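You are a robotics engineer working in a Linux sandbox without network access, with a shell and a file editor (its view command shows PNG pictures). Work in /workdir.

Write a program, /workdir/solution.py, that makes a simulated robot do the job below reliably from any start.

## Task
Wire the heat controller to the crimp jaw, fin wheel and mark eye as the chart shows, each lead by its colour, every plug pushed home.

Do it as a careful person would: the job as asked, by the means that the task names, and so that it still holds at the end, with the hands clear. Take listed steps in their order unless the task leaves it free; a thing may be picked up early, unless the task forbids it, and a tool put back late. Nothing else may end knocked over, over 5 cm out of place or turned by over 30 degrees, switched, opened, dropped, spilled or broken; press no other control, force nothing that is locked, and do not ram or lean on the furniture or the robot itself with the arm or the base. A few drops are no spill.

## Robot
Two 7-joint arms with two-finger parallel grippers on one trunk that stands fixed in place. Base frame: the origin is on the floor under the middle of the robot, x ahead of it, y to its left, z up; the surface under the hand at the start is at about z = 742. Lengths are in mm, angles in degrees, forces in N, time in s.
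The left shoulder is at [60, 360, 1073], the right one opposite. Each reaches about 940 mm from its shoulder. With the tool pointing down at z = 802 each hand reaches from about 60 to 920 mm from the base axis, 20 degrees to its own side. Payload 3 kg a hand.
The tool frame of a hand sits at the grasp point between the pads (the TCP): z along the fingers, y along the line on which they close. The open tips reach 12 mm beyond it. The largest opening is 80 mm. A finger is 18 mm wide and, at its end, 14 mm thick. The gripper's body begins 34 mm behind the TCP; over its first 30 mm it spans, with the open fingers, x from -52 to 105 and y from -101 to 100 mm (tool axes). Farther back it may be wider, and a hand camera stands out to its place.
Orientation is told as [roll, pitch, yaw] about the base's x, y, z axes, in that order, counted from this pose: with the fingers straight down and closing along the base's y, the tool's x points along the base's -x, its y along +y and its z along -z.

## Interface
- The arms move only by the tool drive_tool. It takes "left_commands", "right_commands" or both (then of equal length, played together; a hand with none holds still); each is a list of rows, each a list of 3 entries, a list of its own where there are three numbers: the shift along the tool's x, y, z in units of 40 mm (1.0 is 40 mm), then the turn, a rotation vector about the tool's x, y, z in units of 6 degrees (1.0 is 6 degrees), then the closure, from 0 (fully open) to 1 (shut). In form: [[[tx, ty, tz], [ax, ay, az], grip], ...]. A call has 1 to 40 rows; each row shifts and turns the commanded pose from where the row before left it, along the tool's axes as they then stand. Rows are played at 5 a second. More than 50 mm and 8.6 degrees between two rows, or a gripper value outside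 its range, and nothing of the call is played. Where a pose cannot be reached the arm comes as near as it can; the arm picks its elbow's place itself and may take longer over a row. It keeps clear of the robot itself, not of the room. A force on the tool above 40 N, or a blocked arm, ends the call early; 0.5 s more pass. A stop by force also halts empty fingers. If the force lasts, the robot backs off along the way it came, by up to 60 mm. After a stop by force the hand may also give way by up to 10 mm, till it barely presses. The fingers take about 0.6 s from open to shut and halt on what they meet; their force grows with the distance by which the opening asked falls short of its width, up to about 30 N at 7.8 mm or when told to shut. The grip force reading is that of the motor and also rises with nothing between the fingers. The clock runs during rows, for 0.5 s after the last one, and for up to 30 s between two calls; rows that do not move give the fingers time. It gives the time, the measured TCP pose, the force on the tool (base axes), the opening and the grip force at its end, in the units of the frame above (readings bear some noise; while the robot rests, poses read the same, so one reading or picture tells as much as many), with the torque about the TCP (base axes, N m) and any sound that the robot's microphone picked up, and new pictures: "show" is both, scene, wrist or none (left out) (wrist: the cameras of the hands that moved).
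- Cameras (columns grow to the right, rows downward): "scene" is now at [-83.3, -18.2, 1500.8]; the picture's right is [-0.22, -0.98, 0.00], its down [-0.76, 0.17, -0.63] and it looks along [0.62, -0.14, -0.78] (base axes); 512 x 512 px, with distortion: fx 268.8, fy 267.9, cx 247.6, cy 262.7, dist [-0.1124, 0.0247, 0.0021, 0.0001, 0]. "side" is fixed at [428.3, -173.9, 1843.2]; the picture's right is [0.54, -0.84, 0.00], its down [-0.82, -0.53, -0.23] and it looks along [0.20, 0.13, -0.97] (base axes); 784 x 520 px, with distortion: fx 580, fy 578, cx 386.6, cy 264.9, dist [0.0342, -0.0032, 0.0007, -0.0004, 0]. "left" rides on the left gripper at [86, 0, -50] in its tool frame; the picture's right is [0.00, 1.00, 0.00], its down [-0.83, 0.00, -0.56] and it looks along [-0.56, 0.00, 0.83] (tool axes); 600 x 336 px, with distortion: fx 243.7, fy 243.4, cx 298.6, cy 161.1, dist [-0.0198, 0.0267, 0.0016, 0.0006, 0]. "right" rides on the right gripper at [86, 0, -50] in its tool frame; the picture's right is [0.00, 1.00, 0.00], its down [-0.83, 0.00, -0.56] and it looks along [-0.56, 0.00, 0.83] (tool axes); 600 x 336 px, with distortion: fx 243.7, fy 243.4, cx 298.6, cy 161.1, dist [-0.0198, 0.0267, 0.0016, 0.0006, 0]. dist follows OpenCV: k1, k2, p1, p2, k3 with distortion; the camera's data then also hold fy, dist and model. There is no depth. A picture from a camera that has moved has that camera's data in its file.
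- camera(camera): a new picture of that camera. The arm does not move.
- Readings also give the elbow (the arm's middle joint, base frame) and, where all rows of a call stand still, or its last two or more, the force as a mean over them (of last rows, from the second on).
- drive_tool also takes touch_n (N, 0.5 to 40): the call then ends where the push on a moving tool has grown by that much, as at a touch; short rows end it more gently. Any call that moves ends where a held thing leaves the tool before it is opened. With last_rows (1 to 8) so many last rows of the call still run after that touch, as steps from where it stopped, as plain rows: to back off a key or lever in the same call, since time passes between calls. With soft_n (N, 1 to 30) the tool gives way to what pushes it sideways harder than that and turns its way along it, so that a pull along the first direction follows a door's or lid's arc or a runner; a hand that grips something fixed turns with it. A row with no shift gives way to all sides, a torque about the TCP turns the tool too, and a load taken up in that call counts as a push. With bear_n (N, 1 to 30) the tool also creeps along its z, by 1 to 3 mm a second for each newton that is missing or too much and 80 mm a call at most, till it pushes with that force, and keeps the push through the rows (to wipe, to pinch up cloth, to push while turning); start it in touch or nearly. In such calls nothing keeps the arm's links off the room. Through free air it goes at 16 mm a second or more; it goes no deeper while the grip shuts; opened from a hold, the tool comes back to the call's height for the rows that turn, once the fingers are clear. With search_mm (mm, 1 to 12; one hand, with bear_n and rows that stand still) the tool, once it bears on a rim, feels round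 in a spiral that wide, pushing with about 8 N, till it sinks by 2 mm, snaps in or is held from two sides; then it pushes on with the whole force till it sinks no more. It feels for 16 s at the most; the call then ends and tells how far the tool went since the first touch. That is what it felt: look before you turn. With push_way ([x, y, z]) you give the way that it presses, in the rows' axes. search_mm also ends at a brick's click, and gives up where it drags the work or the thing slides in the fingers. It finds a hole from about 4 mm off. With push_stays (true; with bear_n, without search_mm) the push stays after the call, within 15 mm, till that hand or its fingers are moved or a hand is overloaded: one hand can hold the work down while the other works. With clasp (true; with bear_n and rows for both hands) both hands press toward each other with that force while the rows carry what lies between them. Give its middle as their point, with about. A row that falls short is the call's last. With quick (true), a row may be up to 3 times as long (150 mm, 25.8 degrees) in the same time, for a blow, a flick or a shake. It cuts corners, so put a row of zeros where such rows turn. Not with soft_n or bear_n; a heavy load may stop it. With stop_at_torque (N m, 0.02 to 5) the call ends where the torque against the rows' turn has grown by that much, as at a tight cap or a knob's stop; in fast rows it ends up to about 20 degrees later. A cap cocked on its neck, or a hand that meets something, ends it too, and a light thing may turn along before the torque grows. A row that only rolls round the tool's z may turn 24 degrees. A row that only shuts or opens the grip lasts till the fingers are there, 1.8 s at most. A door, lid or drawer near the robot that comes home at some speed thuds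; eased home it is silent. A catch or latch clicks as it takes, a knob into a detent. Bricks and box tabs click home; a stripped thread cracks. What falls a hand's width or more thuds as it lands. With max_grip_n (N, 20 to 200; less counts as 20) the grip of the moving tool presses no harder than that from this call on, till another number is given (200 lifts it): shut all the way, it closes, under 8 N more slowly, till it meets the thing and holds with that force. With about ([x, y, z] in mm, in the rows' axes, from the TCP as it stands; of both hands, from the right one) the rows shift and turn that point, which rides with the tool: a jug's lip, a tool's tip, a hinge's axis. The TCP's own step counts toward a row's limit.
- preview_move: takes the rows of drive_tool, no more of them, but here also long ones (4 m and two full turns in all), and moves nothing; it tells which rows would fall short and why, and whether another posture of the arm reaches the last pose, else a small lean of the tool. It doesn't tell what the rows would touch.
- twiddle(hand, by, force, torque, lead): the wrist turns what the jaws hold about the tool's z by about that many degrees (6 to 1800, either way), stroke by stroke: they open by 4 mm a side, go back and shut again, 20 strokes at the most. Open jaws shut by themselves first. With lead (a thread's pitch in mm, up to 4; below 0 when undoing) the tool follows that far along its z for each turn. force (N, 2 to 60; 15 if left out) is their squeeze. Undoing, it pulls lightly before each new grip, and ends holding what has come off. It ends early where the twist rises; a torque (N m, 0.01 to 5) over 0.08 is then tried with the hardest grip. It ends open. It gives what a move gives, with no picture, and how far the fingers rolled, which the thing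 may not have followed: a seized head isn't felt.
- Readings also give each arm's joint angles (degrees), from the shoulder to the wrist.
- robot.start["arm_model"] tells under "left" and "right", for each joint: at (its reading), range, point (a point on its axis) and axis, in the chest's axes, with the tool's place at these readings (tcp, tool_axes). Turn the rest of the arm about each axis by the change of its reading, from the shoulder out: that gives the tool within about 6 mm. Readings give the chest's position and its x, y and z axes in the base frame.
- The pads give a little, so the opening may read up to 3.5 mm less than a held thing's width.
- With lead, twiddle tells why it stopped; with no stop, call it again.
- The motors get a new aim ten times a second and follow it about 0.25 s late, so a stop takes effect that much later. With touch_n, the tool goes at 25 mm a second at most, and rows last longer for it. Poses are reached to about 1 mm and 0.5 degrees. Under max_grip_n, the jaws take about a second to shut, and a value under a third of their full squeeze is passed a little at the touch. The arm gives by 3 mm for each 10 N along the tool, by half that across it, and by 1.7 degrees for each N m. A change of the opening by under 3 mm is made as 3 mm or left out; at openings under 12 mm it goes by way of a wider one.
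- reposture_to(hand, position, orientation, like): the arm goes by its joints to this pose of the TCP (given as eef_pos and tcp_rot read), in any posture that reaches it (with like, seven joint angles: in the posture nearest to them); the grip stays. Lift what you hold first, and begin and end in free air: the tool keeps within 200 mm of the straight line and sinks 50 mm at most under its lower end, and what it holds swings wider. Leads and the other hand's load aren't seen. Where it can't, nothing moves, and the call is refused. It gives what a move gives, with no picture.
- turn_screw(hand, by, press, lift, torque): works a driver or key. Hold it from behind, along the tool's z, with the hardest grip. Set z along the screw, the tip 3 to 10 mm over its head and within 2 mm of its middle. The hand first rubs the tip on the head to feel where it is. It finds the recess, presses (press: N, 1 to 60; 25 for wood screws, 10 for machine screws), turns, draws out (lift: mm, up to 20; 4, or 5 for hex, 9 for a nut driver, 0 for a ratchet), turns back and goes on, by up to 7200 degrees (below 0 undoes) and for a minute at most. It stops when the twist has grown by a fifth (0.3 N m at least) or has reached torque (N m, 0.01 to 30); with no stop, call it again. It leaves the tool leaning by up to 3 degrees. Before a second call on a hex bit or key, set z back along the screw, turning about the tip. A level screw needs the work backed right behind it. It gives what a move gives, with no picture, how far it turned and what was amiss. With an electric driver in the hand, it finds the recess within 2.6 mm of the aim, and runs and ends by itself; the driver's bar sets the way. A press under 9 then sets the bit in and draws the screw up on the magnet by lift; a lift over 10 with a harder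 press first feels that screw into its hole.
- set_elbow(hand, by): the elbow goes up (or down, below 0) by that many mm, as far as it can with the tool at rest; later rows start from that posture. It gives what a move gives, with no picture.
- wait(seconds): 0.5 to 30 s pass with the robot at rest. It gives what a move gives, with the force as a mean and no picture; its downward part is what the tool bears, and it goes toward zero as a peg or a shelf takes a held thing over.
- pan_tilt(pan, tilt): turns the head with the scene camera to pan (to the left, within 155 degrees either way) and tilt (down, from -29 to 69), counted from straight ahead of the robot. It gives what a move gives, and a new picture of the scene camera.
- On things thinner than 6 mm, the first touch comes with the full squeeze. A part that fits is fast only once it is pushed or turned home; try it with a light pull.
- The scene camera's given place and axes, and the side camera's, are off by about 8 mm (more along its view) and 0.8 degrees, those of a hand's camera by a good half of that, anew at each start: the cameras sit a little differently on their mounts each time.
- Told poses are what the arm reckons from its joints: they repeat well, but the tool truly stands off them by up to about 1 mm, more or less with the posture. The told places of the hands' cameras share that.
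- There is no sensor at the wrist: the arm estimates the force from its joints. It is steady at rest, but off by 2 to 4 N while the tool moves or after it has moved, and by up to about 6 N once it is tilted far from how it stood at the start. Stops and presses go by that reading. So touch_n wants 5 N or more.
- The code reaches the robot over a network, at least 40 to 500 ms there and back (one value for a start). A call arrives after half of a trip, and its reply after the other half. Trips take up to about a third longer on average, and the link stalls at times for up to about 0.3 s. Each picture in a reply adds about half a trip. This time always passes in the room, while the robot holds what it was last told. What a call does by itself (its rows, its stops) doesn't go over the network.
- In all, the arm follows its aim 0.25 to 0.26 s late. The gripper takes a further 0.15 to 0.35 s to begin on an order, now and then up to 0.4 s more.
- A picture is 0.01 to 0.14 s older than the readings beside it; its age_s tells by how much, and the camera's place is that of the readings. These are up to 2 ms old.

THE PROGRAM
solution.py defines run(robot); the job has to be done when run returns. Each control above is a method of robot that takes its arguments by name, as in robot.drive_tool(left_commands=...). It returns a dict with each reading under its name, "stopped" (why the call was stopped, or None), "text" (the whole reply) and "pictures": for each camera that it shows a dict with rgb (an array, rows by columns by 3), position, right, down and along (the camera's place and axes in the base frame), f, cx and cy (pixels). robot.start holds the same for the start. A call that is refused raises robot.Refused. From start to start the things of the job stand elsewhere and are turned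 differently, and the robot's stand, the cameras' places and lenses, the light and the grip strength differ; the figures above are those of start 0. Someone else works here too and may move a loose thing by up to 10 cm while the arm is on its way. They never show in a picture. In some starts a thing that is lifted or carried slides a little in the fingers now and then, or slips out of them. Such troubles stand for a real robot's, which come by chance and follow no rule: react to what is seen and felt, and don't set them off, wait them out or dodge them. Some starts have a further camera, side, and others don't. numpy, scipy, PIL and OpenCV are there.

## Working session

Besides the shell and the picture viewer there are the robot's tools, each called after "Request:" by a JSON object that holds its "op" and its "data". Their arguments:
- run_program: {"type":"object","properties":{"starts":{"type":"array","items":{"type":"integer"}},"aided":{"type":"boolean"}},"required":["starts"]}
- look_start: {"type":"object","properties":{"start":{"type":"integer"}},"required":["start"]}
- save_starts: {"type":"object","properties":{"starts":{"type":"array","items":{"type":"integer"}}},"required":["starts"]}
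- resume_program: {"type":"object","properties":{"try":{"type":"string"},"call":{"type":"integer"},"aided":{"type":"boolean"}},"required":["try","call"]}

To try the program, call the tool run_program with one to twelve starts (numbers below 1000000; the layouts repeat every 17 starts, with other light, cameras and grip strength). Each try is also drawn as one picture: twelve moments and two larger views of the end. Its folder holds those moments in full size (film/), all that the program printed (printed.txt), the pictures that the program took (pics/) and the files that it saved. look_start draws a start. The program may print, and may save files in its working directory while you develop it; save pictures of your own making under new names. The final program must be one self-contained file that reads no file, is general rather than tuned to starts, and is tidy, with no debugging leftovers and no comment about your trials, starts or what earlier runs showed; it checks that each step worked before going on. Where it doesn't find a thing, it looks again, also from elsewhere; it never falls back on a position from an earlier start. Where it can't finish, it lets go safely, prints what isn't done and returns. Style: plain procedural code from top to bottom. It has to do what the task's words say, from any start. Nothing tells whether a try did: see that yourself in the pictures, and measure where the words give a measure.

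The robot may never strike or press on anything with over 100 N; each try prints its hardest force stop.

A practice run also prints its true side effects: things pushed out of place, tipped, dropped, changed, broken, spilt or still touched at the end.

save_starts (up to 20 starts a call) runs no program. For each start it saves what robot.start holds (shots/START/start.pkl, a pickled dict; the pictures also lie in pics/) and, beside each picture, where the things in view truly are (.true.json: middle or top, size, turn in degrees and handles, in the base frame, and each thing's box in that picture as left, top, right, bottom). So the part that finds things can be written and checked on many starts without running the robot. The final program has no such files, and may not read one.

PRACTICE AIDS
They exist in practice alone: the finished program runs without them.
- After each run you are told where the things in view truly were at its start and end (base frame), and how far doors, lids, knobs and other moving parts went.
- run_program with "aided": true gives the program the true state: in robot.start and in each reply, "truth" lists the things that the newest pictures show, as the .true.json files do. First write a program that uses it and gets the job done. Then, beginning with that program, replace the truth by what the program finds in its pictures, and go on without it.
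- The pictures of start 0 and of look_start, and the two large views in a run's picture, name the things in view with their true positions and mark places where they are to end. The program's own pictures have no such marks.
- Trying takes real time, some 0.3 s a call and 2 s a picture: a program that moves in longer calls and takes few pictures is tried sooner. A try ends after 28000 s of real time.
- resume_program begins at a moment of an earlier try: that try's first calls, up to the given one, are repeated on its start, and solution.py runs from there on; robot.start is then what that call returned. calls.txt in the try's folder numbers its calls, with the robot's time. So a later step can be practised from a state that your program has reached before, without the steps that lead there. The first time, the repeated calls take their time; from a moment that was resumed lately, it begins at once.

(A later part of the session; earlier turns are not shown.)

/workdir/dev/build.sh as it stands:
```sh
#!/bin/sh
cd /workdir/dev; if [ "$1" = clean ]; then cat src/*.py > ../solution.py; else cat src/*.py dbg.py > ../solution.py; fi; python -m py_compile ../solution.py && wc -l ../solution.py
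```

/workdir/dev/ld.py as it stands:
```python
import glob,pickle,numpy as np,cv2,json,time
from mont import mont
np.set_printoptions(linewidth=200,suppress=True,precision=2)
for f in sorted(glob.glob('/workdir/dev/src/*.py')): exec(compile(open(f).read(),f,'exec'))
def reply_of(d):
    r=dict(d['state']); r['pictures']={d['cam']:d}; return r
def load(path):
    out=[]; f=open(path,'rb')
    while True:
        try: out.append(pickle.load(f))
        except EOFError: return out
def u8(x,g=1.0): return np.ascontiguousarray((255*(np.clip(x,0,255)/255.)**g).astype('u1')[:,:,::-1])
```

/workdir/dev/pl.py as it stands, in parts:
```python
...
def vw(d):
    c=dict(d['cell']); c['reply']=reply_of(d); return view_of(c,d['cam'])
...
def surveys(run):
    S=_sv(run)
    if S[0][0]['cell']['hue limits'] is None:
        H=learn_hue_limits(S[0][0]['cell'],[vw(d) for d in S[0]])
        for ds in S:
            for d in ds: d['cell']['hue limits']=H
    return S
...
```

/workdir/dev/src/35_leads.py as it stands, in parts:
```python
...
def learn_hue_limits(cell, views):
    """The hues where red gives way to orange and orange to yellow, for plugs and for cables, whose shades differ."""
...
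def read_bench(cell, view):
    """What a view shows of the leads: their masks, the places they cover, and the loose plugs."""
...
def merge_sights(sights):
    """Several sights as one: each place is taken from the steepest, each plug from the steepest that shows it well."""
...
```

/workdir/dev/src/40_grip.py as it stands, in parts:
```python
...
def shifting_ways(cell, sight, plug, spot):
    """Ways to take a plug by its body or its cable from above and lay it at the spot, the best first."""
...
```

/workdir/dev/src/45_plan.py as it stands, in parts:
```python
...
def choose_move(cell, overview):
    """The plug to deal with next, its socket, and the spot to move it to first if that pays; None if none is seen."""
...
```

```bash
cd /workdir/dev && cat pl.py | head -30; cat mv2.py
```

```text
from top import *
def vw(d):
    c=dict(d['cell']); c['reply']=reply_of(d); return view_of(c,d['cam'])
def sight_of(d): return read_bench(d['cell'],vw(d))
_sv=surveys
def surveys(run):
    S=_sv(run)
    if S[0][0]['cell']['hue limits'] is None:
        H=learn_hue_limits(S[0][0]['cell'],[vw(d) for d in S[0]])
        for ds in S:
            for d in ds: d['cell']['hue limits']=H
    return S
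BGR={'green':(0,255,0),'red':(0,0,255),'yellow':(0,255,255),'blue':(255,120,0),'orange':(0,140,255)}
def plan_pic(ds,step=2.0):
    c=dict(ds[0]['cell']); c.setdefault('failures',[]); c['shifts']={k:v if isinstance(v,list) else [] for k,v in c.get('shifts',dict.fromkeys(COLOURS,0)).items()}
    ov=merge_sights([sight_of(d) for d in ds]); t=time.time(); mv=choose_move(c,ov); t=time.time()-t
    leads=[foresee(c,model_lead(c,ov,k)) for k in COLOURS]; cl={(i,j):clash(a,b) for i,a in enumerate(leads) for j,b in enumerate(leads) if i!=j}
    im=topdown(ds,step,(-520,480),(-60,400)); px=lambda z:(int((z.real+520)/step),int((-z.imag+60)/step))
    C=order_costs(leads,cl)
    for i,l in enumerate(leads):
        for p in leg_points(l['lay']).ravel(): cv2.circle(im,px(p),1,(255,255,255),-1)
        for e in l['plugs']: cv2.putText(im,f"{C[i,e]:.1f}{'!'*int(l['awkward'][e])}",px(l['lay']['ends'][e]+30j-20),0,.35,BGR[l['colour']],1)
    if mv:
        a=flat(c,mv[0]['place']); b=flat(c,mv[2]['place'] if mv[2] else socket_place(c,mv[1])); cv2.arrowedLine(im,px(a),px(b),(255,0,255) if mv[2] else (255,255,0),2,tipLength=.1)
    print(round(t,1),{l['colour']:l['under'] for l in leads if l['under']}); return im
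if __name__=='__main__':
    J=[a.split(':') for a in sys.argv[1:]]; mont([plan_pic(surveys(r)[int(k)]) for r,k in J],'m1.png',3,labels=sys.argv[1:])
def explain(ds):
    c=dict(ds[0]['cell']); c.setdefault('failures',[]); c['shifts']={k:v if isinstance(v,list) else [] for k,v in c.get('shifts',dict.fromkeys(COLOURS,0)).items()}
    ov=merge_sights([sight_of(d) for d in ds]); leads=[foresee(c,model_lead(c,ov,k)) for k in COLOURS]; cl={(i,j):clash(a,b) for i,a in enumerate(leads) for j,b in enumerate(leads) if i!=j}
from pl import *
import ld
for a in sys.argv[1:]:
    r,ks=a.split(':'); S=surveys(r)
    for k in map(int,ks.split(',')):
        ds=S[k]; c=dict(ds[0]['cell']); c['seated']=set(c['seated'])
        ov=merge_sights([sight_of(dict(d,cell=c)) for d in ds]); leads=[foresee(c,model_lead(c,ov,k)) for k in COLOURS]
        cl={(i,j):clash(a,b) for i,a in enumerate(leads) for j,b in enumerate(leads) if i!=j}; C=order_costs(leads,cl)
        last={}; oc=order_costs
        def spy(*a):
            v=oc(*a); last['v']=v.min(); return v
        ld.order_costs=spy; out=[]
        for i,l in enumerate(leads):
            for e,p in l['plugs'].items():
                o=[(cost,last['v'],sp) for cost,sp in shifts_of(c,leads,cl,i,e)]
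                s=f"{l['colour'][0]}{'LR'[e]}{'!'*int(l['awkward'][e])} {C[i,e]:.1f}"
                if o:
                    b=min(o,key=lambda x:x[0]); z=flat(c,b[2]['place']); s+=f" sh {b[0]:.1f}(rest {b[1]:.1f} @{z.real:.0f},{-z.imag:.0f})"
                out.append(s)
        ld.order_costs=oc; print(k,' | '.join(out))
```

```bash
cd /workdir/dev && cat > eq.py <<'EOF'
from pl import *
import glob, types
def load(d):
    m=types.ModuleType('m'); exec(''.join(open(f).read() for f in sorted(glob.glob(d+'/*.py'))),m.__dict__); return m
A,B=load('old/v5'),load('src')
for r,ks in (('019_start127',(0,3,7)),('019_start133',(0,5))):
    S=surveys(r)
    for k in ks:
        out=[]
        for M in (A,B):
            ds=S[k]; c=dict(ds[0]['cell']); c['seated']=set(c['seated']); V=[vw(d) for d in ds]
            H=M.learn_hue_limits(c,V) if k==0 else c['hue limits']; c['hue limits']=H
            ov=M.merge_sights([M.read_bench(c,v) for v in V]); m=M.choose_move(c,ov)
            w=next(M.shifting_ways(c,ov,m[0],m[2] or {'place':m[0]['place']+[0,50,0],'yaw':c['yaw']}))
            out.append((np.round(H,3).tolist(),m[0]['colour'],np.round(m[0]['place'],3).tolist(),m[1],m[2] and np.round([*m[2]['place'],m[2]['yaw']],3).tolist(),round(w['cost'],4)))
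        print(r,k,out[0]==out[1],out[1][1:])
EOF
python eq.py 2>&1 | tail -20
```

```text
019_start127 0 True ('green', [734.759, 181.041, 739.674], ('controller', '1'), None, np.float64(15.4015))
019_start127 3 True ('orange', [768.269, -122.448, 741.904], ('fin wheel', 'heat'), None, np.float64(12.0849))
019_start127 7 True ('yellow', [753.242, -208.843, 742.004], ('mark eye', 'signal'), None, np.float64(44.3893))
019_start133 0 True ('blue', [743.535, 76.953, 747.938], ('fin wheel', 'probe'), [737.806, -45.049, 747.938, -0.987], np.float64(44.6019))
019_start133 5 True ('red', [645.318, 417.171, 751.06], ('controller', '2'), [636.653, 270.516, 751.06, -17.615], np.float64(4.8684))
```

Request:
{"op": "run_program", "data": {"starts": [204,205,206,207,208,209,210,211,213], "aided": false}}

```text
start 204: the program ran to its end; ended at 1599 s after 620 calls; force stops 1, the hardest at 40 N; side effects: none; picture: runs/020_start204/film.png
truly, at the start (base frame, mm): green lead middle [587.0, 57.0, 745.0]; green plug middle [725.0, 96.0, 749.0], turned -95.0 degrees; green plug middle [687.0, -47.0, 749.0], turned -109.0 degrees; red lead middle [610.0, 168.0, 745.0]; red plug middle [709.0, 220.0, 749.0], turned -60.0 degrees; red plug middle [738.0, 198.0, 749.0], turned -101.0 degrees; yellow lead middle [558.0, -413.0, 745.0]; yellow plug middle [682.0, -351.0, 749.0], turned -78.0 degrees; yellow plug middle [683.0, -449.0, 749.0], turned -87.0 degrees; blue lead middle [536.0, -142.0, 745.0]; blue plug middle [667.0, -150.0, 749.0], turned -98.0 degrees; blue plug middle [646.0, -201.0, 749.0], turned -103.0 degrees; orange lead middle [461.0, -277.0, 745.0]; orange plug middle [569.0, -240.0, 749.0], turned -104.0 degrees; orange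 plug middle [598.0, -347.0, 749.0], turned -103.0 degrees
truly, at the end (base frame, mm): green lead middle [614.0, 15.0, 765.0]; green plug middle [739.0, 94.0, 787.0], turned -94.0 degrees; green plug middle [728.0, -59.0, 786.0], turned -95.0 degrees; red lead middle [630.0, 27.0, 774.0]; red plug middle [725.0, -104.0, 786.0], turned 9.0 degrees; red plug middle [743.0, 146.0, 787.0], turned -94.0 degrees; yellow lead middle [641.0, -326.0, 780.0]; yellow plug middle [721.0, -149.0, 787.0], turned -95.0 degrees; yellow plug middle [696.0, -513.0, 787.0], turned -94.0 degrees; blue lead middle [597.0, -292.0, 767.0]; blue plug middle [718.0, -194.0, 787.0], turned -94.0 degrees; blue plug middle [703.0, -410.0, 787.0], turned -94.0 degrees; orange lead middle [590.0, -290.0, 762.0]; orange plug middle [715.0, -239.0, 787.0], turned -94.0 degrees; orange plug middle [707.0, -358.0, 786.0], turned -94.0 degrees

start 205: the program ran to its end; ended at 1059 s after 466 calls; force stops 0; side effects: none; picture: runs/020_start205/film.png
truly, at the start (base frame, mm): green lead middle [505.0, 38.0, 737.0]; green plug middle [642.0, 85.0, 741.0], turned -93.0 degrees; green plug middle [607.0, -70.0, 741.0], turned -117.0 degrees; red lead middle [595.0, 331.0, 737.0]; red plug middle [741.0, 391.0, 741.0], turned -79.0 degrees; red plug middle [693.0, 245.0, 741.0], turned -93.0 degrees; yellow lead middle [482.0, -285.0, 737.0]; yellow plug middle [584.0, -237.0, 741.0], turned -103.0 degrees; yellow plug middle [626.0, -336.0, 741.0], turned -96.0 degrees; blue lead middle [617.0, 15.0, 737.0]; blue plug middle [741.0, 59.0, 741.0], turned -88.0 degrees; blue plug middle [744.0, -21.0, 741.0], turned -88.0 degrees; orange lead middle [582.0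, -206.0, 737.0]; orange plug middle [712.0, -218.0, 741.0], turned -117.0 degrees; orange plug middle [689.0, -251.0, 741.0], turned -81.0 degrees
truly, at the end (base frame, mm): green lead middle [661.0, 110.0, 755.0]; green plug middle [789.0, 172.0, 778.0], turned -97.0 degrees; green plug middle [770.0, 19.0, 778.0], turned -98.0 degrees; red lead middle [672.0, 114.0, 760.0]; red plug middle [795.0, 223.0, 778.0], turned -97.0 degrees; red plug middle [765.0, -26.0, 778.0], turned -96.0 degrees; yellow lead middle [670.0, -243.0, 774.0]; yellow plug middle [760.0, -70.0, 779.0], turned -97.0 degrees; yellow plug middle [717.0, -433.0, 778.0], turned -97.0 degrees; blue lead middle [628.0, -209.0, 759.0]; blue plug middle [755.0, -115.0, 778.0], turned -97.0 degrees; blue plug middle [729.0, -329.0, 778.0], turned -97.0 degrees; orange lead middle [621.0, -205.0, 755.0]; orange plug middle [749.0, -160.0, 778.0], turned -97.0 degrees; orange plug middle [735.0, -278.0, 778.0], turned -97.0 degrees

start 206: the program ran to its end; ended at 881 s after 411 calls; force stops 0; side effects: none; picture: runs/020_start206/film.png
truly, at the start (base frame, mm): green lead middle [602.0, 57.0, 734.0]; green plug middle [729.0, 96.0, 738.0], turned -91.0 degrees; green plug middle [728.0, 16.0, 738.0], turned -91.0 degrees; red lead middle [545.0, 142.0, 734.0]; red plug middle [632.0, 242.0, 738.0], turned -44.0 degrees; red plug middle [677.0, 160.0, 738.0], turned -67.0 degrees; yellow lead middle [508.0, -498.0, 734.0]; yellow plug middle [653.0, -461.0, 738.0], turned -88.0 degrees; yellow plug middle [609.0, -568.0, 738.0], turned -92.0 degrees; blue lead middle [549.0, -146.0, 734.0]; blue plug middle [643.0, -54.0, 738.0], turned -65.0 degrees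; blue plug middle [693.0, -171.0, 738.0], turned -87.0 degrees; orange lead middle [519.0, -235.0, 734.0]; orange plug middle [646.0, -208.0, 738.0], turned -88.0 degrees; orange plug middle [642.0, -248.0, 738.0], turned -80.0 degrees
truly, at the end (base frame, mm): green lead middle [629.0, 26.0, 753.0]; green plug middle [749.0, 102.0, 775.0], turned -90.0 degrees; green plug middle [749.0, -52.0, 775.0], turned -91.0 degrees; red lead middle [641.0, 30.0, 753.0]; red plug middle [749.0, 154.0, 775.0], turned -90.0 degrees; red plug middle [749.0, -97.0, 775.0], turned -90.0 degrees; yellow lead middle [680.0, -324.0, 772.0]; yellow plug middle [749.0, -142.0, 775.0], turned -91.0 degrees; yellow plug middle [748.0, -507.0, 775.0], turned -90.0 degrees; blue lead middle [634.0, -295.0, 756.0]; blue plug middle [749.0, -187.0, 775.0], turned -91.0 degrees; blue plug middle [748.0, -403.0, 775.0], turned -90.0 degrees; orange lead middle [627.0, -288.0, 752.0]; orange plug middle [749.0, -232.0, 775.0], turned -90.0 degrees; orange plug middle [748.0, -351.0, 775.0], turned -90.0 degrees

start 207: the program ran to its end; ended at 1061 s after 464 calls; force stops 1, the hardest at 42 N; side effects: none; picture: runs/020_start207/film.png
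truly, at the start (base frame, mm): green lead middle [647.0, -57.0, 746.0]; green plug middle [791.0, -54.0, 750.0], turned -111.0 degrees; green plug middle [736.0, -146.0, 750.0], turned -96.0 degrees; red lead middle [704.0, 233.0, 746.0]; red plug middle [842.0, 162.0, 750.0], turned -125.0 degrees; red plug middle [720.0, 112.0, 750.0], turned -140.0 degrees; yellow lead middle [492.0, -525.0, 748.0]; yellow plug middle [598.0, -505.0, 751.0], turned -124.0 degrees; yellow plug middle [616.0, -619.0, 750.0], turned -108.0 degrees; blue lead middle [582.0, -240.0, 746.0]; blue plug middle [695.0, -242.0, 750.0], turned -110.0 degrees; blue plug middle [716.0, -265.0, 750.0], turned -90.0 degrees; orange lead middle [549.0, -405.0, 748.0]; orange plug middle [671.0, -310.0, 750.0], turned -66.0 degrees; orange plug middle [666.0, -443.0, 750.0], turned -91.0 degrees
truly, at the end (base frame, mm): green lead middle [661.0, -48.0, 765.0]; green plug middle [790.0, 8.0, 788.0], turned -99.0 degrees; green plug middle [768.0, -145.0, 788.0], turned -98.0 degrees; red lead middle [671.0, -51.0, 770.0]; red plug middle [797.0, 58.0, 788.0], turned -97.0 degrees; red plug middle [761.0, -190.0, 788.0], turned -97.0 degrees; yellow lead middle [662.0, -405.0, 780.0]; yellow plug middle [755.0, -234.0, 788.0], turned -98.0 degrees; yellow plug middle [703.0, -595.0, 788.0], turned -99.0 degrees; blue lead middle [620.0, -369.0, 768.0]; blue plug middle [749.0, -279.0, 788.0], turned -98.0 degrees; blue plug middle [718.0, -493.0, 788.0], turned -98.0 degrees; orange lead middle [613.0, -373.0, 764.0]; orange plug middle [742.0, -323.0, 788.0], turned -98.0 degrees; orange plug middle [725.0, -441.0, 788.0], turned -98.0 degrees

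start 208: the program ran to its end; ended at 1228 s after 486 calls; force stops 0; side effects: none; picture: runs/020_start208/film.png
truly, at the start (base frame, mm): green lead middle [597.0, 43.0, 748.0]; green plug middle [730.0, 83.0, 752.0], turned -101.0 degrees; green plug middle [700.0, -66.0, 752.0], turned -113.0 degrees; red lead middle [640.0, 265.0, 748.0]; red plug middle [750.0, 174.0, 752.0], turned -144.0 degrees; red plug middle [665.0, 146.0, 752.0], turned -147.0 degrees; yellow lead middle [463.0, -363.0, 748.0]; yellow plug middle [587.0, -359.0, 752.0], turned -146.0 degrees; yellow plug middle [554.0, -462.0, 752.0], turned -136.0 degrees; blue lead middle [534.0, -167.0, 748.0]; blue plug middle [625.0, -114.0, 752.0], turned -90.0 degrees; blue plug middle [682.0, -164.0, 752.0], turned -81.0 degrees; orange lead middle [482.0, -256.0, 748.0]; orange plug middle [612.0, -213.0, 752.0], turned -84.0 degrees; orange plug middle [601.0, -268.0, 752.0], turned -77.0 degrees
truly, at the end (base frame, mm): green lead middle [635.0, 48.0, 767.0]; green plug middle [769.0, 97.0, 790.0], turned -102.0 degrees; green plug middle [736.0, -54.0, 790.0], turned -103.0 degrees; red lead middle [646.0, 48.0, 773.0]; red plug middle [780.0, 147.0, 790.0], turned -102.0 degrees; red plug middle [726.0, -97.0, 790.0], turned -103.0 degrees; yellow lead middle [611.0, -306.0, 786.0]; yellow plug middle [716.0, -141.0, 791.0], turned -103.0 degrees; yellow plug middle [638.0, -498.0, 790.0], turned -103.0 degrees; blue lead middle [572.0, -266.0, 770.0]; blue plug middle [707.0, -185.0, 790.0], turned -103.0 degrees; blue plug middle [660.0, -396.0, 790.0], turned -103.0 degrees; orange lead middle [565.0, -267.0, 765.0]; orange plug middle [697.0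, -229.0, 790.0], turned -103.0 degrees; orange plug middle [671.0, -346.0, 790.0], turned -102.0 degrees

start 209: the program ran to its end; ended at 1154 s after 492 calls; force stops 0; side effects: none; picture: runs/020_start209/film.png
truly, at the start (base frame, mm): green lead middle [617.0, -11.0, 734.0]; green plug middle [758.0, 12.0, 738.0], turned -94.0 degrees; green plug middle [723.0, -70.0, 738.0], turned -91.0 degrees; red lead middle [743.0, 205.0, 734.0]; red plug middle [857.0, 140.0, 738.0], turned -151.0 degrees; red plug middle [778.0, 71.0, 738.0], turned -141.0 degrees; yellow lead middle [426.0, -350.0, 734.0]; yellow plug middle [565.0, -317.0, 738.0], turned -103.0 degrees; yellow plug middle [534.0, -419.0, 738.0], turned -94.0 degrees; blue lead middle [561.0, -39.0, 735.0]; blue plug middle [692.0, -115.0, 738.0], turned -126.0 degrees; blue plug middle [546.0, -175.0, 738.0], turned -170.0 degrees; orange lead middle [473.0, -352.0, 734.0]; orange plug middle [578.0, -272.0, 738.0], turned -70.0 degrees; orange plug middle [605.0, -347.0, 738.0], turned -70.0 degrees
truly, at the end (base frame, mm): green lead middle [646.0, -41.0, 750.0]; green plug middle [780.0, 2.0, 775.0], turned -104.0 degrees; green plug middle [742.0, -147.0, 775.0], turned -105.0 degrees; red lead middle [657.0, -44.0, 754.0]; red plug middle [793.0, 52.0, 775.0], turned -104.0 degrees; red plug middle [731.0, -191.0, 775.0], turned -104.0 degrees; yellow lead middle [608.0, -394.0, 769.0]; yellow plug middle [720.0, -234.0, 775.0], turned -105.0 degrees; yellow plug middle [630.0, -588.0, 775.0], turned -105.0 degrees; blue lead middle [571.0, -354.0, 756.0]; blue plug middle [709.0, -278.0, 775.0], turned -104.0 degrees; blue plug middle [655.0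, -487.0, 775.0], turned -104.0 degrees; orange lead middle [565.0, -351.0, 752.0]; orange plug middle [698.0, -321.0, 775.0], turned -104.0 degrees; orange plug middle [668.0, -437.0, 775.0], turned -104.0 degrees

start 210: the program ran to its end; ended at 1398 s after 546 calls; force stops 0; side effects: none; picture: runs/020_start210/film.png
truly, at the start (base frame, mm): green lead middle [534.0, 94.0, 734.0]; green plug middle [658.0, 52.0, 737.0], turned -125.0 degrees; green plug middle [612.0, -12.0, 738.0], turned -127.0 degrees; red lead middle [449.0, 95.0, 733.0]; red plug middle [566.0, 153.0, 737.0], turned -80.0 degrees; red plug middle [582.0, 74.0, 737.0], turned -80.0 degrees; yellow lead middle [364.0, -448.0, 733.0]; yellow plug middle [490.0, -373.0, 737.0], turned -73.0 degrees; yellow plug middle [486.0, -491.0, 737.0], turned -83.0 degrees; blue lead middle [578.0, -51.0, 733.0]; blue plug middle [722.0, 1.0, 737.0], turned -76.0 degrees; blue plug middle [672.0, -119.0, 737.0], turned -106.0 degrees; orange lead middle [512.0, -368.0, 733.0]; orange plug middle [617.0, -287.0, 737.0], turned -70.0 degrees; orange plug middle [644.0, -363.0, 737.0], turned -70.0 degrees
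truly, at the end (base frame, mm): green lead middle [626.0, 62.0, 752.0]; green plug middle [759.0, 116.0, 775.0], turned -101.0 degrees; green plug middle [730.0, -34.0, 775.0], turned -102.0 degrees; red lead middle [638.0, 64.0, 754.0]; red plug middle [769.0, 167.0, 775.0], turned -101.0 degrees; red plug middle [721.0, -79.0, 775.0], turned -102.0 degrees; yellow lead middle [611.0, -290.0, 770.0]; yellow plug middle [713.0, -123.0, 775.0], turned -101.0 degrees; yellow plug middle [645.0, -482.0, 775.0], turned -101.0 degrees; blue lead middle [571.0, -261.0, 756.0]; blue plug middle [705.0, -167.0, 775.0], turned -101.0 degrees; blue plug middle [664.0, -380.0, 775.0], turned -101.0 degrees; orange lead middle [565.0, -248.0, 752.0]; orange plug middle [696.0, -212.0, 775.0], turned -101.0 degrees; orange plug middle [674.0, -329.0, 775.0], turned -101.0 degrees

start 211: the program ran to its end; ended at 1154 s after 501 calls; force stops 0; side effects: none; picture: runs/020_start211/film.png
truly, at the start (base frame, mm): green lead middle [633.0, -34.0, 743.0]; green plug middle [756.0, 10.0, 747.0], turned -78.0 degrees; green plug middle [754.0, -109.0, 747.0], turned -109.0 degrees; red lead middle [649.0, 116.0, 743.0]; red plug middle [717.0, 210.0, 747.0], turned -59.0 degrees; red plug middle [780.0, 173.0, 747.0], turned -54.0 degrees; yellow lead middle [525.0, -426.0, 743.0]; yellow plug middle [661.0, -506.0, 747.0], turned -129.0 degrees; yellow plug middle [528.0, -547.0, 747.0], turned -145.0 degrees; blue lead middle [566.0, -219.0, 746.0]; blue plug middle [681.0, -126.0, 747.0], turned -67.0 degrees; blue plug middle [672.0, -225.0, 749.0], turned -58.0 degrees; orange lead middle [513.0, -307.0, 743.0]; orange plug middle [637.0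, -285.0, 747.0], turned -105.0 degrees; orange plug middle [637.0, -350.0, 747.0], turned -78.0 degrees
truly, at the end (base frame, mm): green lead middle [659.0, -5.0, 760.0]; green plug middle [785.0, 54.0, 784.0], turned -96.0 degrees; green plug middle [769.0, -98.0, 784.0], turned -96.0 degrees; red lead middle [669.0, -6.0, 766.0]; red plug middle [791.0, 106.0, 784.0], turned -96.0 degrees; red plug middle [764.0, -143.0, 785.0], turned -97.0 degrees; yellow lead middle [671.0, -362.0, 778.0]; yellow plug middle [759.0, -188.0, 784.0], turned -96.0 degrees; yellow plug middle [721.0, -551.0, 784.0], turned -96.0 degrees; blue lead middle [635.0, -333.0, 763.0]; blue plug middle [755.0, -233.0, 784.0], turned -96.0 degrees; blue plug middle [732.0, -447.0, 784.0], turned -96.0 degrees; orange lead middle [623.0, -322.0, 761.0]; orange plug middle [750.0, -278.0, 784.0], turned -96.0 degrees; orange plug middle [737.0, -396.0, 784.0], turned -96.0 degrees

start 213: the program ran to its end; ended at 1793 s after 721 calls; force stops 0; side effects: none; picture: runs/020_start213/film.png
truly, at the start (base frame, mm): green lead middle [559.0, 47.0, 745.0]; green plug middle [709.0, 44.0, 748.0], turned -102.0 degrees; green plug middle [638.0, -46.0, 748.0], turned -110.0 degrees; red lead middle [633.0, 283.0, 744.0]; red plug middle [766.0, 255.0, 748.0], turned -128.0 degrees; red plug middle [708.0, 171.0, 748.0], turned -123.0 degrees; yellow lead middle [419.0, -495.0, 744.0]; yellow plug middle [557.0, -448.0, 748.0], turned -78.0 degrees; yellow plug middle [523.0, -533.0, 748.0], turned -60.0 degrees; blue lead middle [559.0, 6.0, 744.0]; blue plug middle [710.0, -2.0, 748.0], turned -102.0 degrees; blue plug middle [631.0, -94.0, 748.0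], turned -116.0 degrees; orange lead middle [465.0, -239.0, 744.0]; orange plug middle [561.0, -138.0, 748.0], turned -47.0 degrees; orange plug middle [587.0, -223.0, 748.0], turned -47.0 degrees
truly, at the end (base frame, mm): green lead middle [639.0, -70.0, 781.0]; green plug middle [735.0, 64.0, 786.0], turned -96.0 degrees; green plug middle [716.0, -88.0, 785.0], turned -97.0 degrees; red lead middle [620.0, 4.0, 768.0]; red plug middle [741.0, 116.0, 785.0], turned -97.0 degrees; red plug middle [711.0, -133.0, 785.0], turned -96.0 degrees; yellow lead middle [618.0, -351.0, 772.0]; yellow plug middle [705.0, -177.0, 785.0], turned -98.0 degrees; yellow plug middle [662.0, -540.0, 786.0], turned -97.0 degrees; blue lead middle [612.0, -278.0, 777.0]; blue plug middle [700.0, -222.0, 785.0], turned -98.0 degrees; blue plug middle [674.0, -437.0, 785.0], turned 81.0 degrees; orange lead middle [568.0, -304.0, 761.0]; orange plug middle [695.0, -267.0, 785.0], turned -98.0 degrees; orange plug middle [680.0, -385.0, 785.0], turned -97.0 degrees
```

```bash
cd /workdir/runs && ls 020_start204 020_start204/film; cat 020_start*/printed.txt; head -c 1500 020_start204/calls.txt; echo; grep -n -i -E "force|stop" 020_start204/calls.txt | head -20; ls 020_start204/pics | wc -l;  ls 020_start204/pics | tail -12
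```

```text
020_start204:
calls.txt
film
film.png
pics
printed.txt
solution.py

020_start204/film:
00_0s.png
01_47s.png
02_105s.png
03_161s.png
04_240s.png
05_388s.png
06_543s.png
07_840s.png
08_994s.png
09_1168s.png
10_1441s.png
11_1599s.png
1 2.7 s drive_tool
2 6.3 s drive_tool
3 13.9 s drive_tool
4 17.2 s drive_tool
5 24.1 s reposture_to
6 28.6 s reposture_to
7 29.9 s drive_tool
8 32.5 s drive_tool
9 41.7 s drive_tool
10 43.1 s set_elbow
11 45.5 s drive_tool
12 47.5 s set_elbow
13 48.0 s preview_move
14 51.2 s drive_tool
15 52.5 s drive_tool
16 55.0 s drive_tool
17 55.9 s drive_tool
18 57.3 s drive_tool
19 58.2 s drive_tool
20 66.8 s drive_tool
21 68.1 s drive_tool
22 69.5 s drive_tool
23 74.6 s drive_tool
24 77.5 s drive_tool
25 82.0 s drive_tool
26 83.5 s drive_tool
27 85.0 s set_elbow
28 88.8 s drive_tool
29 91.4 s drive_tool
30 98.4 s drive_tool
31 101.7 s drive_tool
32 102.6 s preview_move
33 105.3 s drive_tool
34 106.6 s drive_tool
35 109.0 s drive_tool
36 110.0 s drive_tool
37 111.3 s drive_tool
38 112.2 s drive_tool
39 122.8 s drive_tool
40 124.4 s drive_tool
41 126.2 s drive_tool
42 131.1 s drive_tool
43 136.7 s drive_tool
44 138.2 s drive_tool
45 139.4 s set_elbow
46 142.6 s drive_tool
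47 145.3 s drive_tool
48 153.0 s drive_tool
49 155.5 s drive_tool
50 156.5 s preview_move
51 159.6 s drive_tool
52 161.1 s drive_tool
53 163.1 s drive_tool
54 164.2 s drive_tool
55 165.2 s drive_tool
56 175.5 s drive_tool
57 177.1 s drive_tool
58 178.4 s drive_tool
59 183.6 s drive_tool
60 189.1 s drive_tool
61 190.8 s drive_tool
62 193.8 s drive_tool
63 196.4 s drive_tool
64 203.7 s drive_tool
65 206.3 s drive_tool
66 207.1 s preview_move
67 210.3 s drive_tool
68 211.5 s drive_tool
69 213.5 s drive_tool
70 214.8 s driv
410
660_right.json
660_right.png
673_right.json
673_right.png
676_left.json
676_left.png
676_right.json
676_right.png
677_left.json
677_left.png
677_right.json
677_right.png
```

View /workdir/runs/020_start204/film.png

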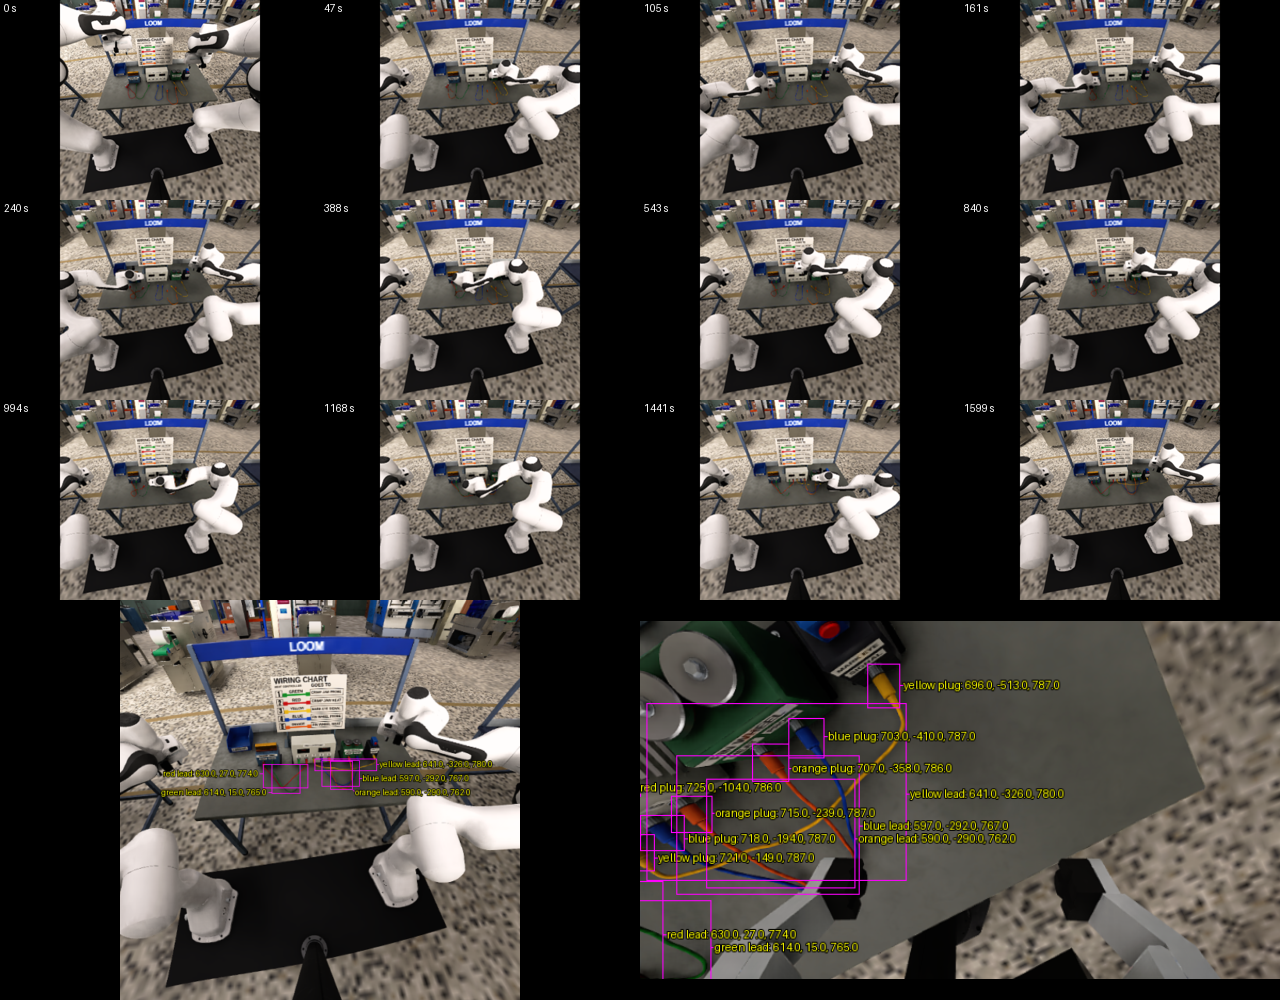

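```bash
cd /workdir/runs/020_start204/pics && python -c "
import cv2,numpy as np
a=[cv2.imread(f) for f in ('677_left.png','676_right.png')]
cv2.imwrite('/workdir/dev/m1.png',np.hstack(a))"
```

```text
(no output)
```

View /workdir/dev/m1.png

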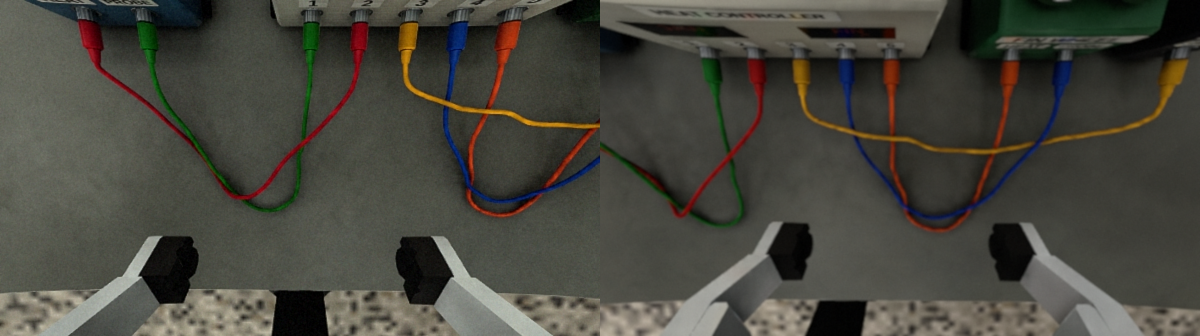

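```bash
cd /workdir/dev && mkdir -p old/v6 && cp src/*.py old/v6/ && cp ../solution.py old/solution_020.py && ./build.sh
```

```text
1738 ../solution.py
```

Request:
{"op": "run_program", "data": {"starts": [204,207], "aided": false}}

```text
start 204: the program ran to its end; ended at 1212 s after 501 calls; force stops 0; side effects: none; picture: runs/021_start204/film.png
truly, at the start (base frame, mm): green lead middle [587.0, 57.0, 745.0]; green plug middle [725.0, 96.0, 749.0], turned -95.0 degrees; green plug middle [687.0, -47.0, 749.0], turned -109.0 degrees; red lead middle [610.0, 168.0, 745.0]; red plug middle [709.0, 220.0, 749.0], turned -60.0 degrees; red plug middle [738.0, 198.0, 749.0], turned -101.0 degrees; yellow lead middle [558.0, -413.0, 745.0]; yellow plug middle [682.0, -351.0, 749.0], turned -78.0 degrees; yellow plug middle [683.0, -449.0, 749.0], turned -87.0 degrees; blue lead middle [536.0, -142.0, 745.0]; blue plug middle [667.0, -150.0, 749.0], turned -98.0 degrees; blue plug middle [646.0, -201.0, 749.0], turned -103.0 degrees; orange lead middle [461.0, -277.0, 745.0]; orange plug middle [569.0, -240.0, 749.0], turned -104.0 degrees; orange plug middle [598.0, -347.0, 749.0], turned -103.0 degrees
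truly, at the end (base frame, mm): green lead middle [614.0, 16.0, 765.0]; green plug middle [739.0, 94.0, 787.0], turned -94.0 degrees; green plug middle [728.0, -59.0, 786.0], turned -95.0 degrees; red lead middle [634.0, 30.0, 775.0]; red plug middle [725.0, -104.0, 787.0], turned -95.0 degrees; red plug middle [743.0, 146.0, 786.0], turned -93.0 degrees; yellow lead middle [640.0, -327.0, 780.0]; yellow plug middle [722.0, -149.0, 787.0], turned -94.0 degrees; yellow plug middle [696.0, -513.0, 787.0], turned -94.0 degrees; blue lead middle [597.0, -293.0, 767.0]; blue plug middle [718.0, -194.0, 787.0], turned -94.0 degrees; blue plug middle [703.0, -410.0, 787.0], turned -94.0 degrees; orange lead middle [590.0, -290.0, 762.0]; orange plug middle [715.0, -239.0, 786.0], turned -95.0 degrees; orange plug middle [707.0, -358.0, 786.0], turned -94.0 degrees
10 seated; sh:yR+ sh:rL+ pl:gL+ pl:gR+ sh:rL+ pl:rL+ pl:yR+ pl:oR+ pl:oR+ sh:yR+ sh:bR+ pl:rR+ pl:bR+ sh:bR+ pl:bR+ pl:yR+

start 207: the program ran to its end; ended at 1134 s after 511 calls; force stops 0; side effects: none; picture: runs/021_start207/film.png
truly, at the start (base frame, mm): green lead middle [647.0, -57.0, 746.0]; green plug middle [791.0, -54.0, 750.0], turned -111.0 degrees; green plug middle [736.0, -146.0, 750.0], turned -96.0 degrees; red lead middle [704.0, 233.0, 746.0]; red plug middle [842.0, 162.0, 750.0], turned -125.0 degrees; red plug middle [720.0, 112.0, 750.0], turned -140.0 degrees; yellow lead middle [492.0, -525.0, 748.0]; yellow plug middle [598.0, -505.0, 751.0], turned -124.0 degrees; yellow plug middle [616.0, -619.0, 750.0], turned -108.0 degrees; blue lead middle [582.0, -240.0, 746.0]; blue plug middle [695.0, -242.0, 750.0], turned -110.0 degrees; blue plug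 middle [716.0, -265.0, 750.0], turned -90.0 degrees; orange lead middle [549.0, -405.0, 748.0]; orange plug middle [671.0, -310.0, 750.0], turned -66.0 degrees; orange plug middle [666.0, -443.0, 750.0], turned -91.0 degrees
truly, at the end (base frame, mm): green lead middle [661.0, -48.0, 764.0]; green plug middle [789.0, 8.0, 787.0], turned -100.0 degrees; green plug middle [768.0, -145.0, 788.0], turned -98.0 degrees; red lead middle [671.0, -51.0, 770.0]; red plug middle [797.0, 59.0, 788.0], turned -98.0 degrees; red plug middle [761.0, -190.0, 788.0], turned -98.0 degrees; yellow lead middle [662.0, -405.0, 780.0]; yellow plug middle [755.0, -234.0, 788.0], turned -98.0 degrees; yellow plug middle [703.0, -595.0, 788.0], turned -99.0 degrees; blue lead middle [620.0, -369.0, 768.0]; blue plug middle [749.0, -279.0, 788.0], turned -98.0 degrees; blue plug middle [718.0, -493.0, 788.0], turned -98.0 degrees; orange lead middle [613.0, -374.0, 764.0]; orange plug middle [742.0, -323.0, 788.0], turned -99.0 degrees; orange plug middle [725.0, -441.0, 788.0], turned -98.0 degrees
10 seated; sh:yR+ sh:gR+ pl:gR+ pl:gR+ pl:oR- pl:oR+ sh:bR+ pl:oR+ pl:rL+ sh:rL+ pl:rL+ pl:bR+ pl:bR+ pl:yR+ pl:yR+
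```

```bash
cd /workdir/dev && cat > fm.py <<'EOF'
import glob,re,sys,numpy as np
out=[]
for f in sorted(sum((glob.glob(f'../runs/{g}/trace.txt') for g in sys.argv[1:]),[])):
    st=[]
    for l in open(f):
        s=l.strip()
        if s.startswith('>'): st.append(s.split()[1])
        elif s.startswith('<'): st.pop()
        elif s.startswith('#'):
            for m in re.finditer(r'F\[([^\]]*)\]',s):
                F=np.array(eval(m.group(1))); out.append((np.linalg.norm(F),f.split('/')[2],s.split()[1],'/'.join(st),F.tolist()))
out.sort(key=lambda x:-x[0])
for o in out[:22]: print(round(o[0],1),*o[1:])
from collections import defaultdict
D=defaultdict(list)
for o in out: D[o[3]].append(o[0])
for k,v in D.items():
    if max(v)>15: print(k,len(v),round(max(v),1),sum(x>35 for x in v))
EOF
python fm.py '016*' '019*' '021*'
```

```text
39.9 021_start207 390 press_again/push_home [-32.0, 23.0, 6.2]
39.6 016_start115 486 press_again/push_home [-38.7, -7.9, 3.3]
39.1 016_start115 499 press_again/push_home [-38.3, -7.1, 3.4]
37.5 019_start120 447 press_again/push_home [-35.9, -7.1, 8.0]
37.3 016_start115 498 press_again/push_home [-36.5, -6.8, 3.4]
37.2 019_start120 515 press_again/push_home [-34.6, -12.4, 5.9]
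36.8 016_start115 436 press_again/push_home [-36.6, -1.9, 3.7]
36.6 019_start123 480 press_again/push_home [-36.1, -6.0, -0.1]
36.5 019_start120 191 plug_in/insert/push_home [-34.8, -9.7, 5.3]
36.3 019_start120 472 press_again/push_home [-34.2, -8.6, 8.5]
36.2 019_start120 486 press_again/push_home [-34.3, -9.8, 6.1]
36.1 016_start115 460 press_again/push_home [-35.9, 0.2, 3.4]
35.8 019_start122 381 press_again/push_home [-28.6, 20.3, 7.3]
35.8 016_start115 423 press_again/push_home [-35.7, 1.4, 2.4]
35.6 016_start109 500 press_again/push_home [-35.0, -6.0, 2.5]
35.5 019_start120 200 plug_in/insert/feel_home/push_home [-34.3, -9.2, 0.9]
35.5 019_start120 528 press_again/push_home [-32.3, -13.2, 6.6]
35.5 016_start115 411 press_again/push_home [-35.1, 4.7, 2.4]
35.5 019_start131 464 press_again/push_home [-32.0, -14.6, 4.7]
35.2 019_start120 501 press_again/push_home [-33.3, -10.3, 5.2]
35.0 019_start120 527 press_again/push_home [-31.2, -14.5, 6.6]
35.0 016_start109 487 press_again/push_home [-34.2, -6.9, 3.1]
press_again/push_home 1251 39.9 20
plug_in/insert/push_home 1437 36.5 1
plug_in/insert/feel_home/push_home 36 35.5 1
plug_in/press_again/push_home 6 19.6 0
plug_in/insert/feel_home 16 17.6 0
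```

```bash
cd /workdir/dev && cat seg.py; python seg.py 021_start207 380 394 | cut -c1-210; python seg.py 019_start122 372 384 | cut -c1-210
```

```text
import sys,re
# seg.py run first_call last_call : compact trace
L=open(f'/workdir/runs/{sys.argv[1]}/trace.txt').read().split('\n'); on=False; out=[]
for l in L:
    m=re.match(r'\s*# (\d+)',l)
    if m: on=int(sys.argv[2])<=int(m.group(1))<=int(sys.argv[3])
    if on:
        l=re.sub(r'stops so far: \d+, the hardest at \d+ N|; the commanded pose.*|\(1 is at the shoulder\)|cpu[\d.]+|the force on the tool|drive ','',l.strip())
        if len(sys.argv)<5: l=re.sub(r'J\[.*?\]','',l)
        if l.startswith('true in hand'): out[-1]+=' T'+l.split('plug')[1].replace(', ',',')
        else: out.append(l[:200])
print('\n'.join(out))
# 380 931.0 l [787.3,59.7,797.9,-7.9,44.2] F[-27.5,12.3,4.0] o13.7 
# 381 932.1 l [787.2,59.7,797.6,-7.8,44.6] F[-0.9,2.2,0.8] o13.5 
< push_home False 
# 382 933.3 l [788.3,59.2,798.6,-7.7,44.8] F[0.9,1.5,-1.2] o25.5 
# 383 936.9 l [772.8,61.8,853.6,-7.7,44.8] F[0.6,0.8,0.1] o25.5 
> laden_side  left
< laden_side None 
< press_again None 
> press_again  [controller,2]
# 384 940.4 l [754.5,-189.1,822.3,-7.7,44.8] F[-0.3,1.9,-0.5] o25.5 
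# 385 942.4 l [752.6,-189.1,797.5,-8.1,45.1] F[0.7,2.3,0.7] o25.5 
# 386 944.0 l [752.6,-189.0,797.4,-8.1,45.1] F[0.7,2.0,0.6] o13.7 
# 387 944.7 l [752.6,-189.0,797.4,-8.1,45.1] F[0.7,2.1,0.7] o13.7 
> push_home  left [752.8, -189.0, 797.3, -8.1, 45.0] -2.50
# 388 945.7 l [752.6,-189.1,797.5,-7.9,45.0] F[-7.9,8.6,2.2] o13.7 
# 389 946.6 l [752.7,-189.3,797.6,-7.9,44.6] F[-23.8,17.7,4.7] o13.8 
# 390 947.4 l [752.7,-189.5,797.5,-7.9,44.4] F[-32.0,23.0,6.2] o13.8 
# 391 948.4 l [752.7,-189.2,797.2,-8.1,45.0] F[-1.9,2.4,-0.8] o13.8 
< push_home False 
# 392 949.5 l [753.7,-189.4,796.9,-8.1,45.0] F[2.1,1.7,-0.8] o25.8 
# 393 953.1 l [738.6,-186.4,853.1,-8.1,45.0] F[-0.3,0.1,-2.3] o25.8 
> laden_side  left
< laden_side None 
< press_again None 
# 394 959.1 l [666.8,-176.6,959.1,-8.1,45.1] F[-0.9,2.6,0.0] o25.8 
# 372 999.6 l [787.8,59.8,797.1,-8.2,44.8] F[-6.4,3.3,-2.2] o13.8 
< push_home False 
# 373 1001.2 l [787.8,59.8,797.1,-8.2,44.8] F[-0.8,0.6,-2.3] o25.9 
# 374 1004.9 l [774.3,62.5,853.5,-8.2,45.3] F[-1.1,1.6,-2.4] o25.9 
> laden_side  left
< laden_side None 
< press_again None 
> press_again  [controller,2]
# 375 1008.5 l [752.4,-187.9,824.7,-8.2,45.4] F[-0.9,1.3,-0.8] o25.9 
# 376 1010.6 l [752.2,-188.4,798.9,-8.3,45.3] F[-0.3,2.7,-0.5] o25.9 
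# 377 1011.9 l [752.5,-188.0,798.9,-8.2,45.3] F[-0.6,2.9,-0.3] o13.6 
# 378 1012.8 l [752.5,-188.0,798.9,-8.2,45.3] F[-0.4,2.9,-0.3] o13.6 
> push_home  left [752.7, -188.6, 797.4, -8.1, 45.0] -2.50
# 379 1014.0 l [752.8,-188.8,798.8,-7.9,44.9] F[-8.7,6.4,4.7] o13.6 
# 380 1015.1 l [753.0,-189.3,798.2,-7.8,44.4] F[-27.3,18.6,7.9] o13.6 
# 381 1016.0 l [753.0,-189.4,798.1,-7.8,44.4] F[-28.6,20.3,7.3] o13.6 
# 382 1017.1 l [752.9,-189.1,797.8,-8.0,44.9] F[-5.1,4.7,2.9] o13.6 
< push_home False 
# 383 1018.9 l [752.9,-189.1,797.8,-8.0,44.9] F[-0.9,2.1,-0.4] o25.6 
# 384 1022.5 l [739.1,-186.9,853.0,-8.0,44.9] F[0.6,1.8,-2.1] o25.6 
> laden_side  left
< laden_side None 
< press_again None 
```

```bash
cd /workdir/dev && cat > ks.py <<'EOF'
import glob,re,sys,numpy as np
K=[];R=[];I=[];F1=[]
for f in sorted(sum((glob.glob(f'../runs/{g}/trace.txt') for g in sys.argv[1:]),[])):
    st=[];last=None;seq=None
    for l in open(f):
        s=l.strip()
        if s.startswith('>'):
            st.append(s.split()[1])
            if st==['press_again','push_home']:
                yaw=np.radians(eval(re.search(r'\[.*\]',s).group(0))[3]); fw=np.array([np.cos(yaw),np.sin(yaw),0]); seq=[last]
        elif s.startswith('<'):
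            if st==['press_again','push_home']:
                fs=[(seq[0]-x)@fw for x in seq[1:-1]]
                if fs: F1.append(fs[0])
                for a,b in zip(fs,fs[1:]): K.append((b-a)/min(2.5,(32-a)/5))
                if fs: R.append(np.linalg.norm(seq[-2])/fs[-1]); I.append(fs[-1])
                seq=None
            st.pop()
        elif s.startswith('#'):
            m=re.search(r'F\[([^\]]*)\]',s)
            if m:
                last=np.array(eval(m.group(1)))
                if seq is not None: seq.append(last)
for n,v in (('k',K),('total/fwd',R),('final',I),('first',F1)): print(n,len(v),np.round(np.percentile(v,[0,5,25,50,75,95,99,100]),2))
EOF
python ks.py '016*' '019*' '021*'
```

```text
k 867 [-4.4   0.14  2.1   2.66  3.33  4.12  5.25  8.05]
total/fwd 192 [0.87 0.96 1.03 1.06 1.1  1.16 1.24 1.28]
final 192 [18.22 29.03 29.68 30.4  31.08 32.07 32.87 35.32]
first 192 [ 2.98  4.93  5.6   6.54  8.22  9.45 10.73 11.03]
```

```bash
cd /workdir/runs && python - <<'EOF'
for r in ('020_start204','020_start207'):
    L=[l.split() for l in open(r+'/calls.txt')]; t=[0]+[float(l[1]) for l in L]
    s=''
    for i in range(len(L)-135,len(L)):
        d=t[i+1]-t[i]
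        s+=(f' [{L[i][0]}]' if d>3 else ' ')+f'{d:.1f}'+('' if L[i][3]=='drive_tool' else L[i][3][0])
    print(r,s,'\n')
EOF
```

```text
020_start204  1.1 1.2 1.1 1.0 0.9 1.0 0.9 0.9 1.4 1.6 [496]3.5 2.1 2.2 1.3 1.0 1.2 1.1 1.2 1.1 1.0 1.1 1.8 [508]3.8 [509]6.3 1.6 1.2s [512]3.4 2.8 [514]4.6 2.1 1.4 0.9 1.2 1.1 1.2 1.0 0.9 1.2 1.7 [525]3.8 2.6 2.2 1.3 1.0 1.3 1.2 1.2 0.9 1.0 1.3 1.8 [537]3.8 2.0 2.2 1.3 1.0 1.2 1.1 1.2 1.1 1.0 1.3 1.8 [549]3.7 2.5 2.2 1.3 1.0 1.1 1.2 1.1 1.2 1.0 1.3 1.8 [561]3.9 2.1 2.1 1.4 0.9 1.2 1.1 1.2 1.1 1.0 0.9 1.0 1.0 1.3 1.8 [576]3.7 2.1 2.1 1.4 0.9 1.2 1.1 1.2 1.1 0.9 1.4 1.6 [588]3.7 2.9 2.4 2.2 1.3 1.0 1.2 1.1 1.2 1.1 1.0 1.3 1.8 [601]3.7 1.9 2.2 1.3 1.0 1.2 1.1 1.2 1.1 1.0 0.9 1.4 1.8 [614]3.7 [615]6.3 1.8 [617]4.1 2.6 [619]5.9 1.7 

020_start207  1.8 2.9 2.0 1.2 0.7 1.0 1.0 0.9 0.8 0.7 0.8 1.1 1.0 [343]3.5 [344]3.5 1.9 1.2 0.7 1.0 0.9 0.8 0.8 1.1 [353]3.6 [354]6.0 [355]3.2 1.1s [357]3.9 1.0s 2.2 [360]5.2 1.9 1.2 0.7 1.0 0.9 1.0 1.0 0.7 1.2 1.0 [371]3.5 2.6 2.4 2.0 1.1 0.8 1.0 0.9 1.0 0.9 0.8 1.1 1.2 [384]3.6 1.8 1.9 1.2 0.7 1.0 1.0 0.9 1.0 0.7 1.2 2.0 [396]3.5 2.2 2.0 1.1 0.8 0.7 1.0 1.0 0.9 0.8 1.1 1.2 [408]3.5 1.6 2.0 1.0 0.7 1.0 0.9 1.0 0.9 0.8 1.2 1.6 [420]3.5 1.6 2.0 1.2 0.8 0.9 1.0 0.9 1.0 0.7 1.2 1.6 [432]3.5 2.0 2.0 1.1 0.8 0.9 1.0 1.0 1.0 0.8 1.1 1.6 [444]3.6 2.6 1.9 1.2 0.7 1.0 0.9 1.0 1.0 0.7 0.8 1.2 1.5 [457]3.6 [458]6.2 [459]3.1 1.0s [461]4.5 2.2 [463]5.0 1.5 
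```

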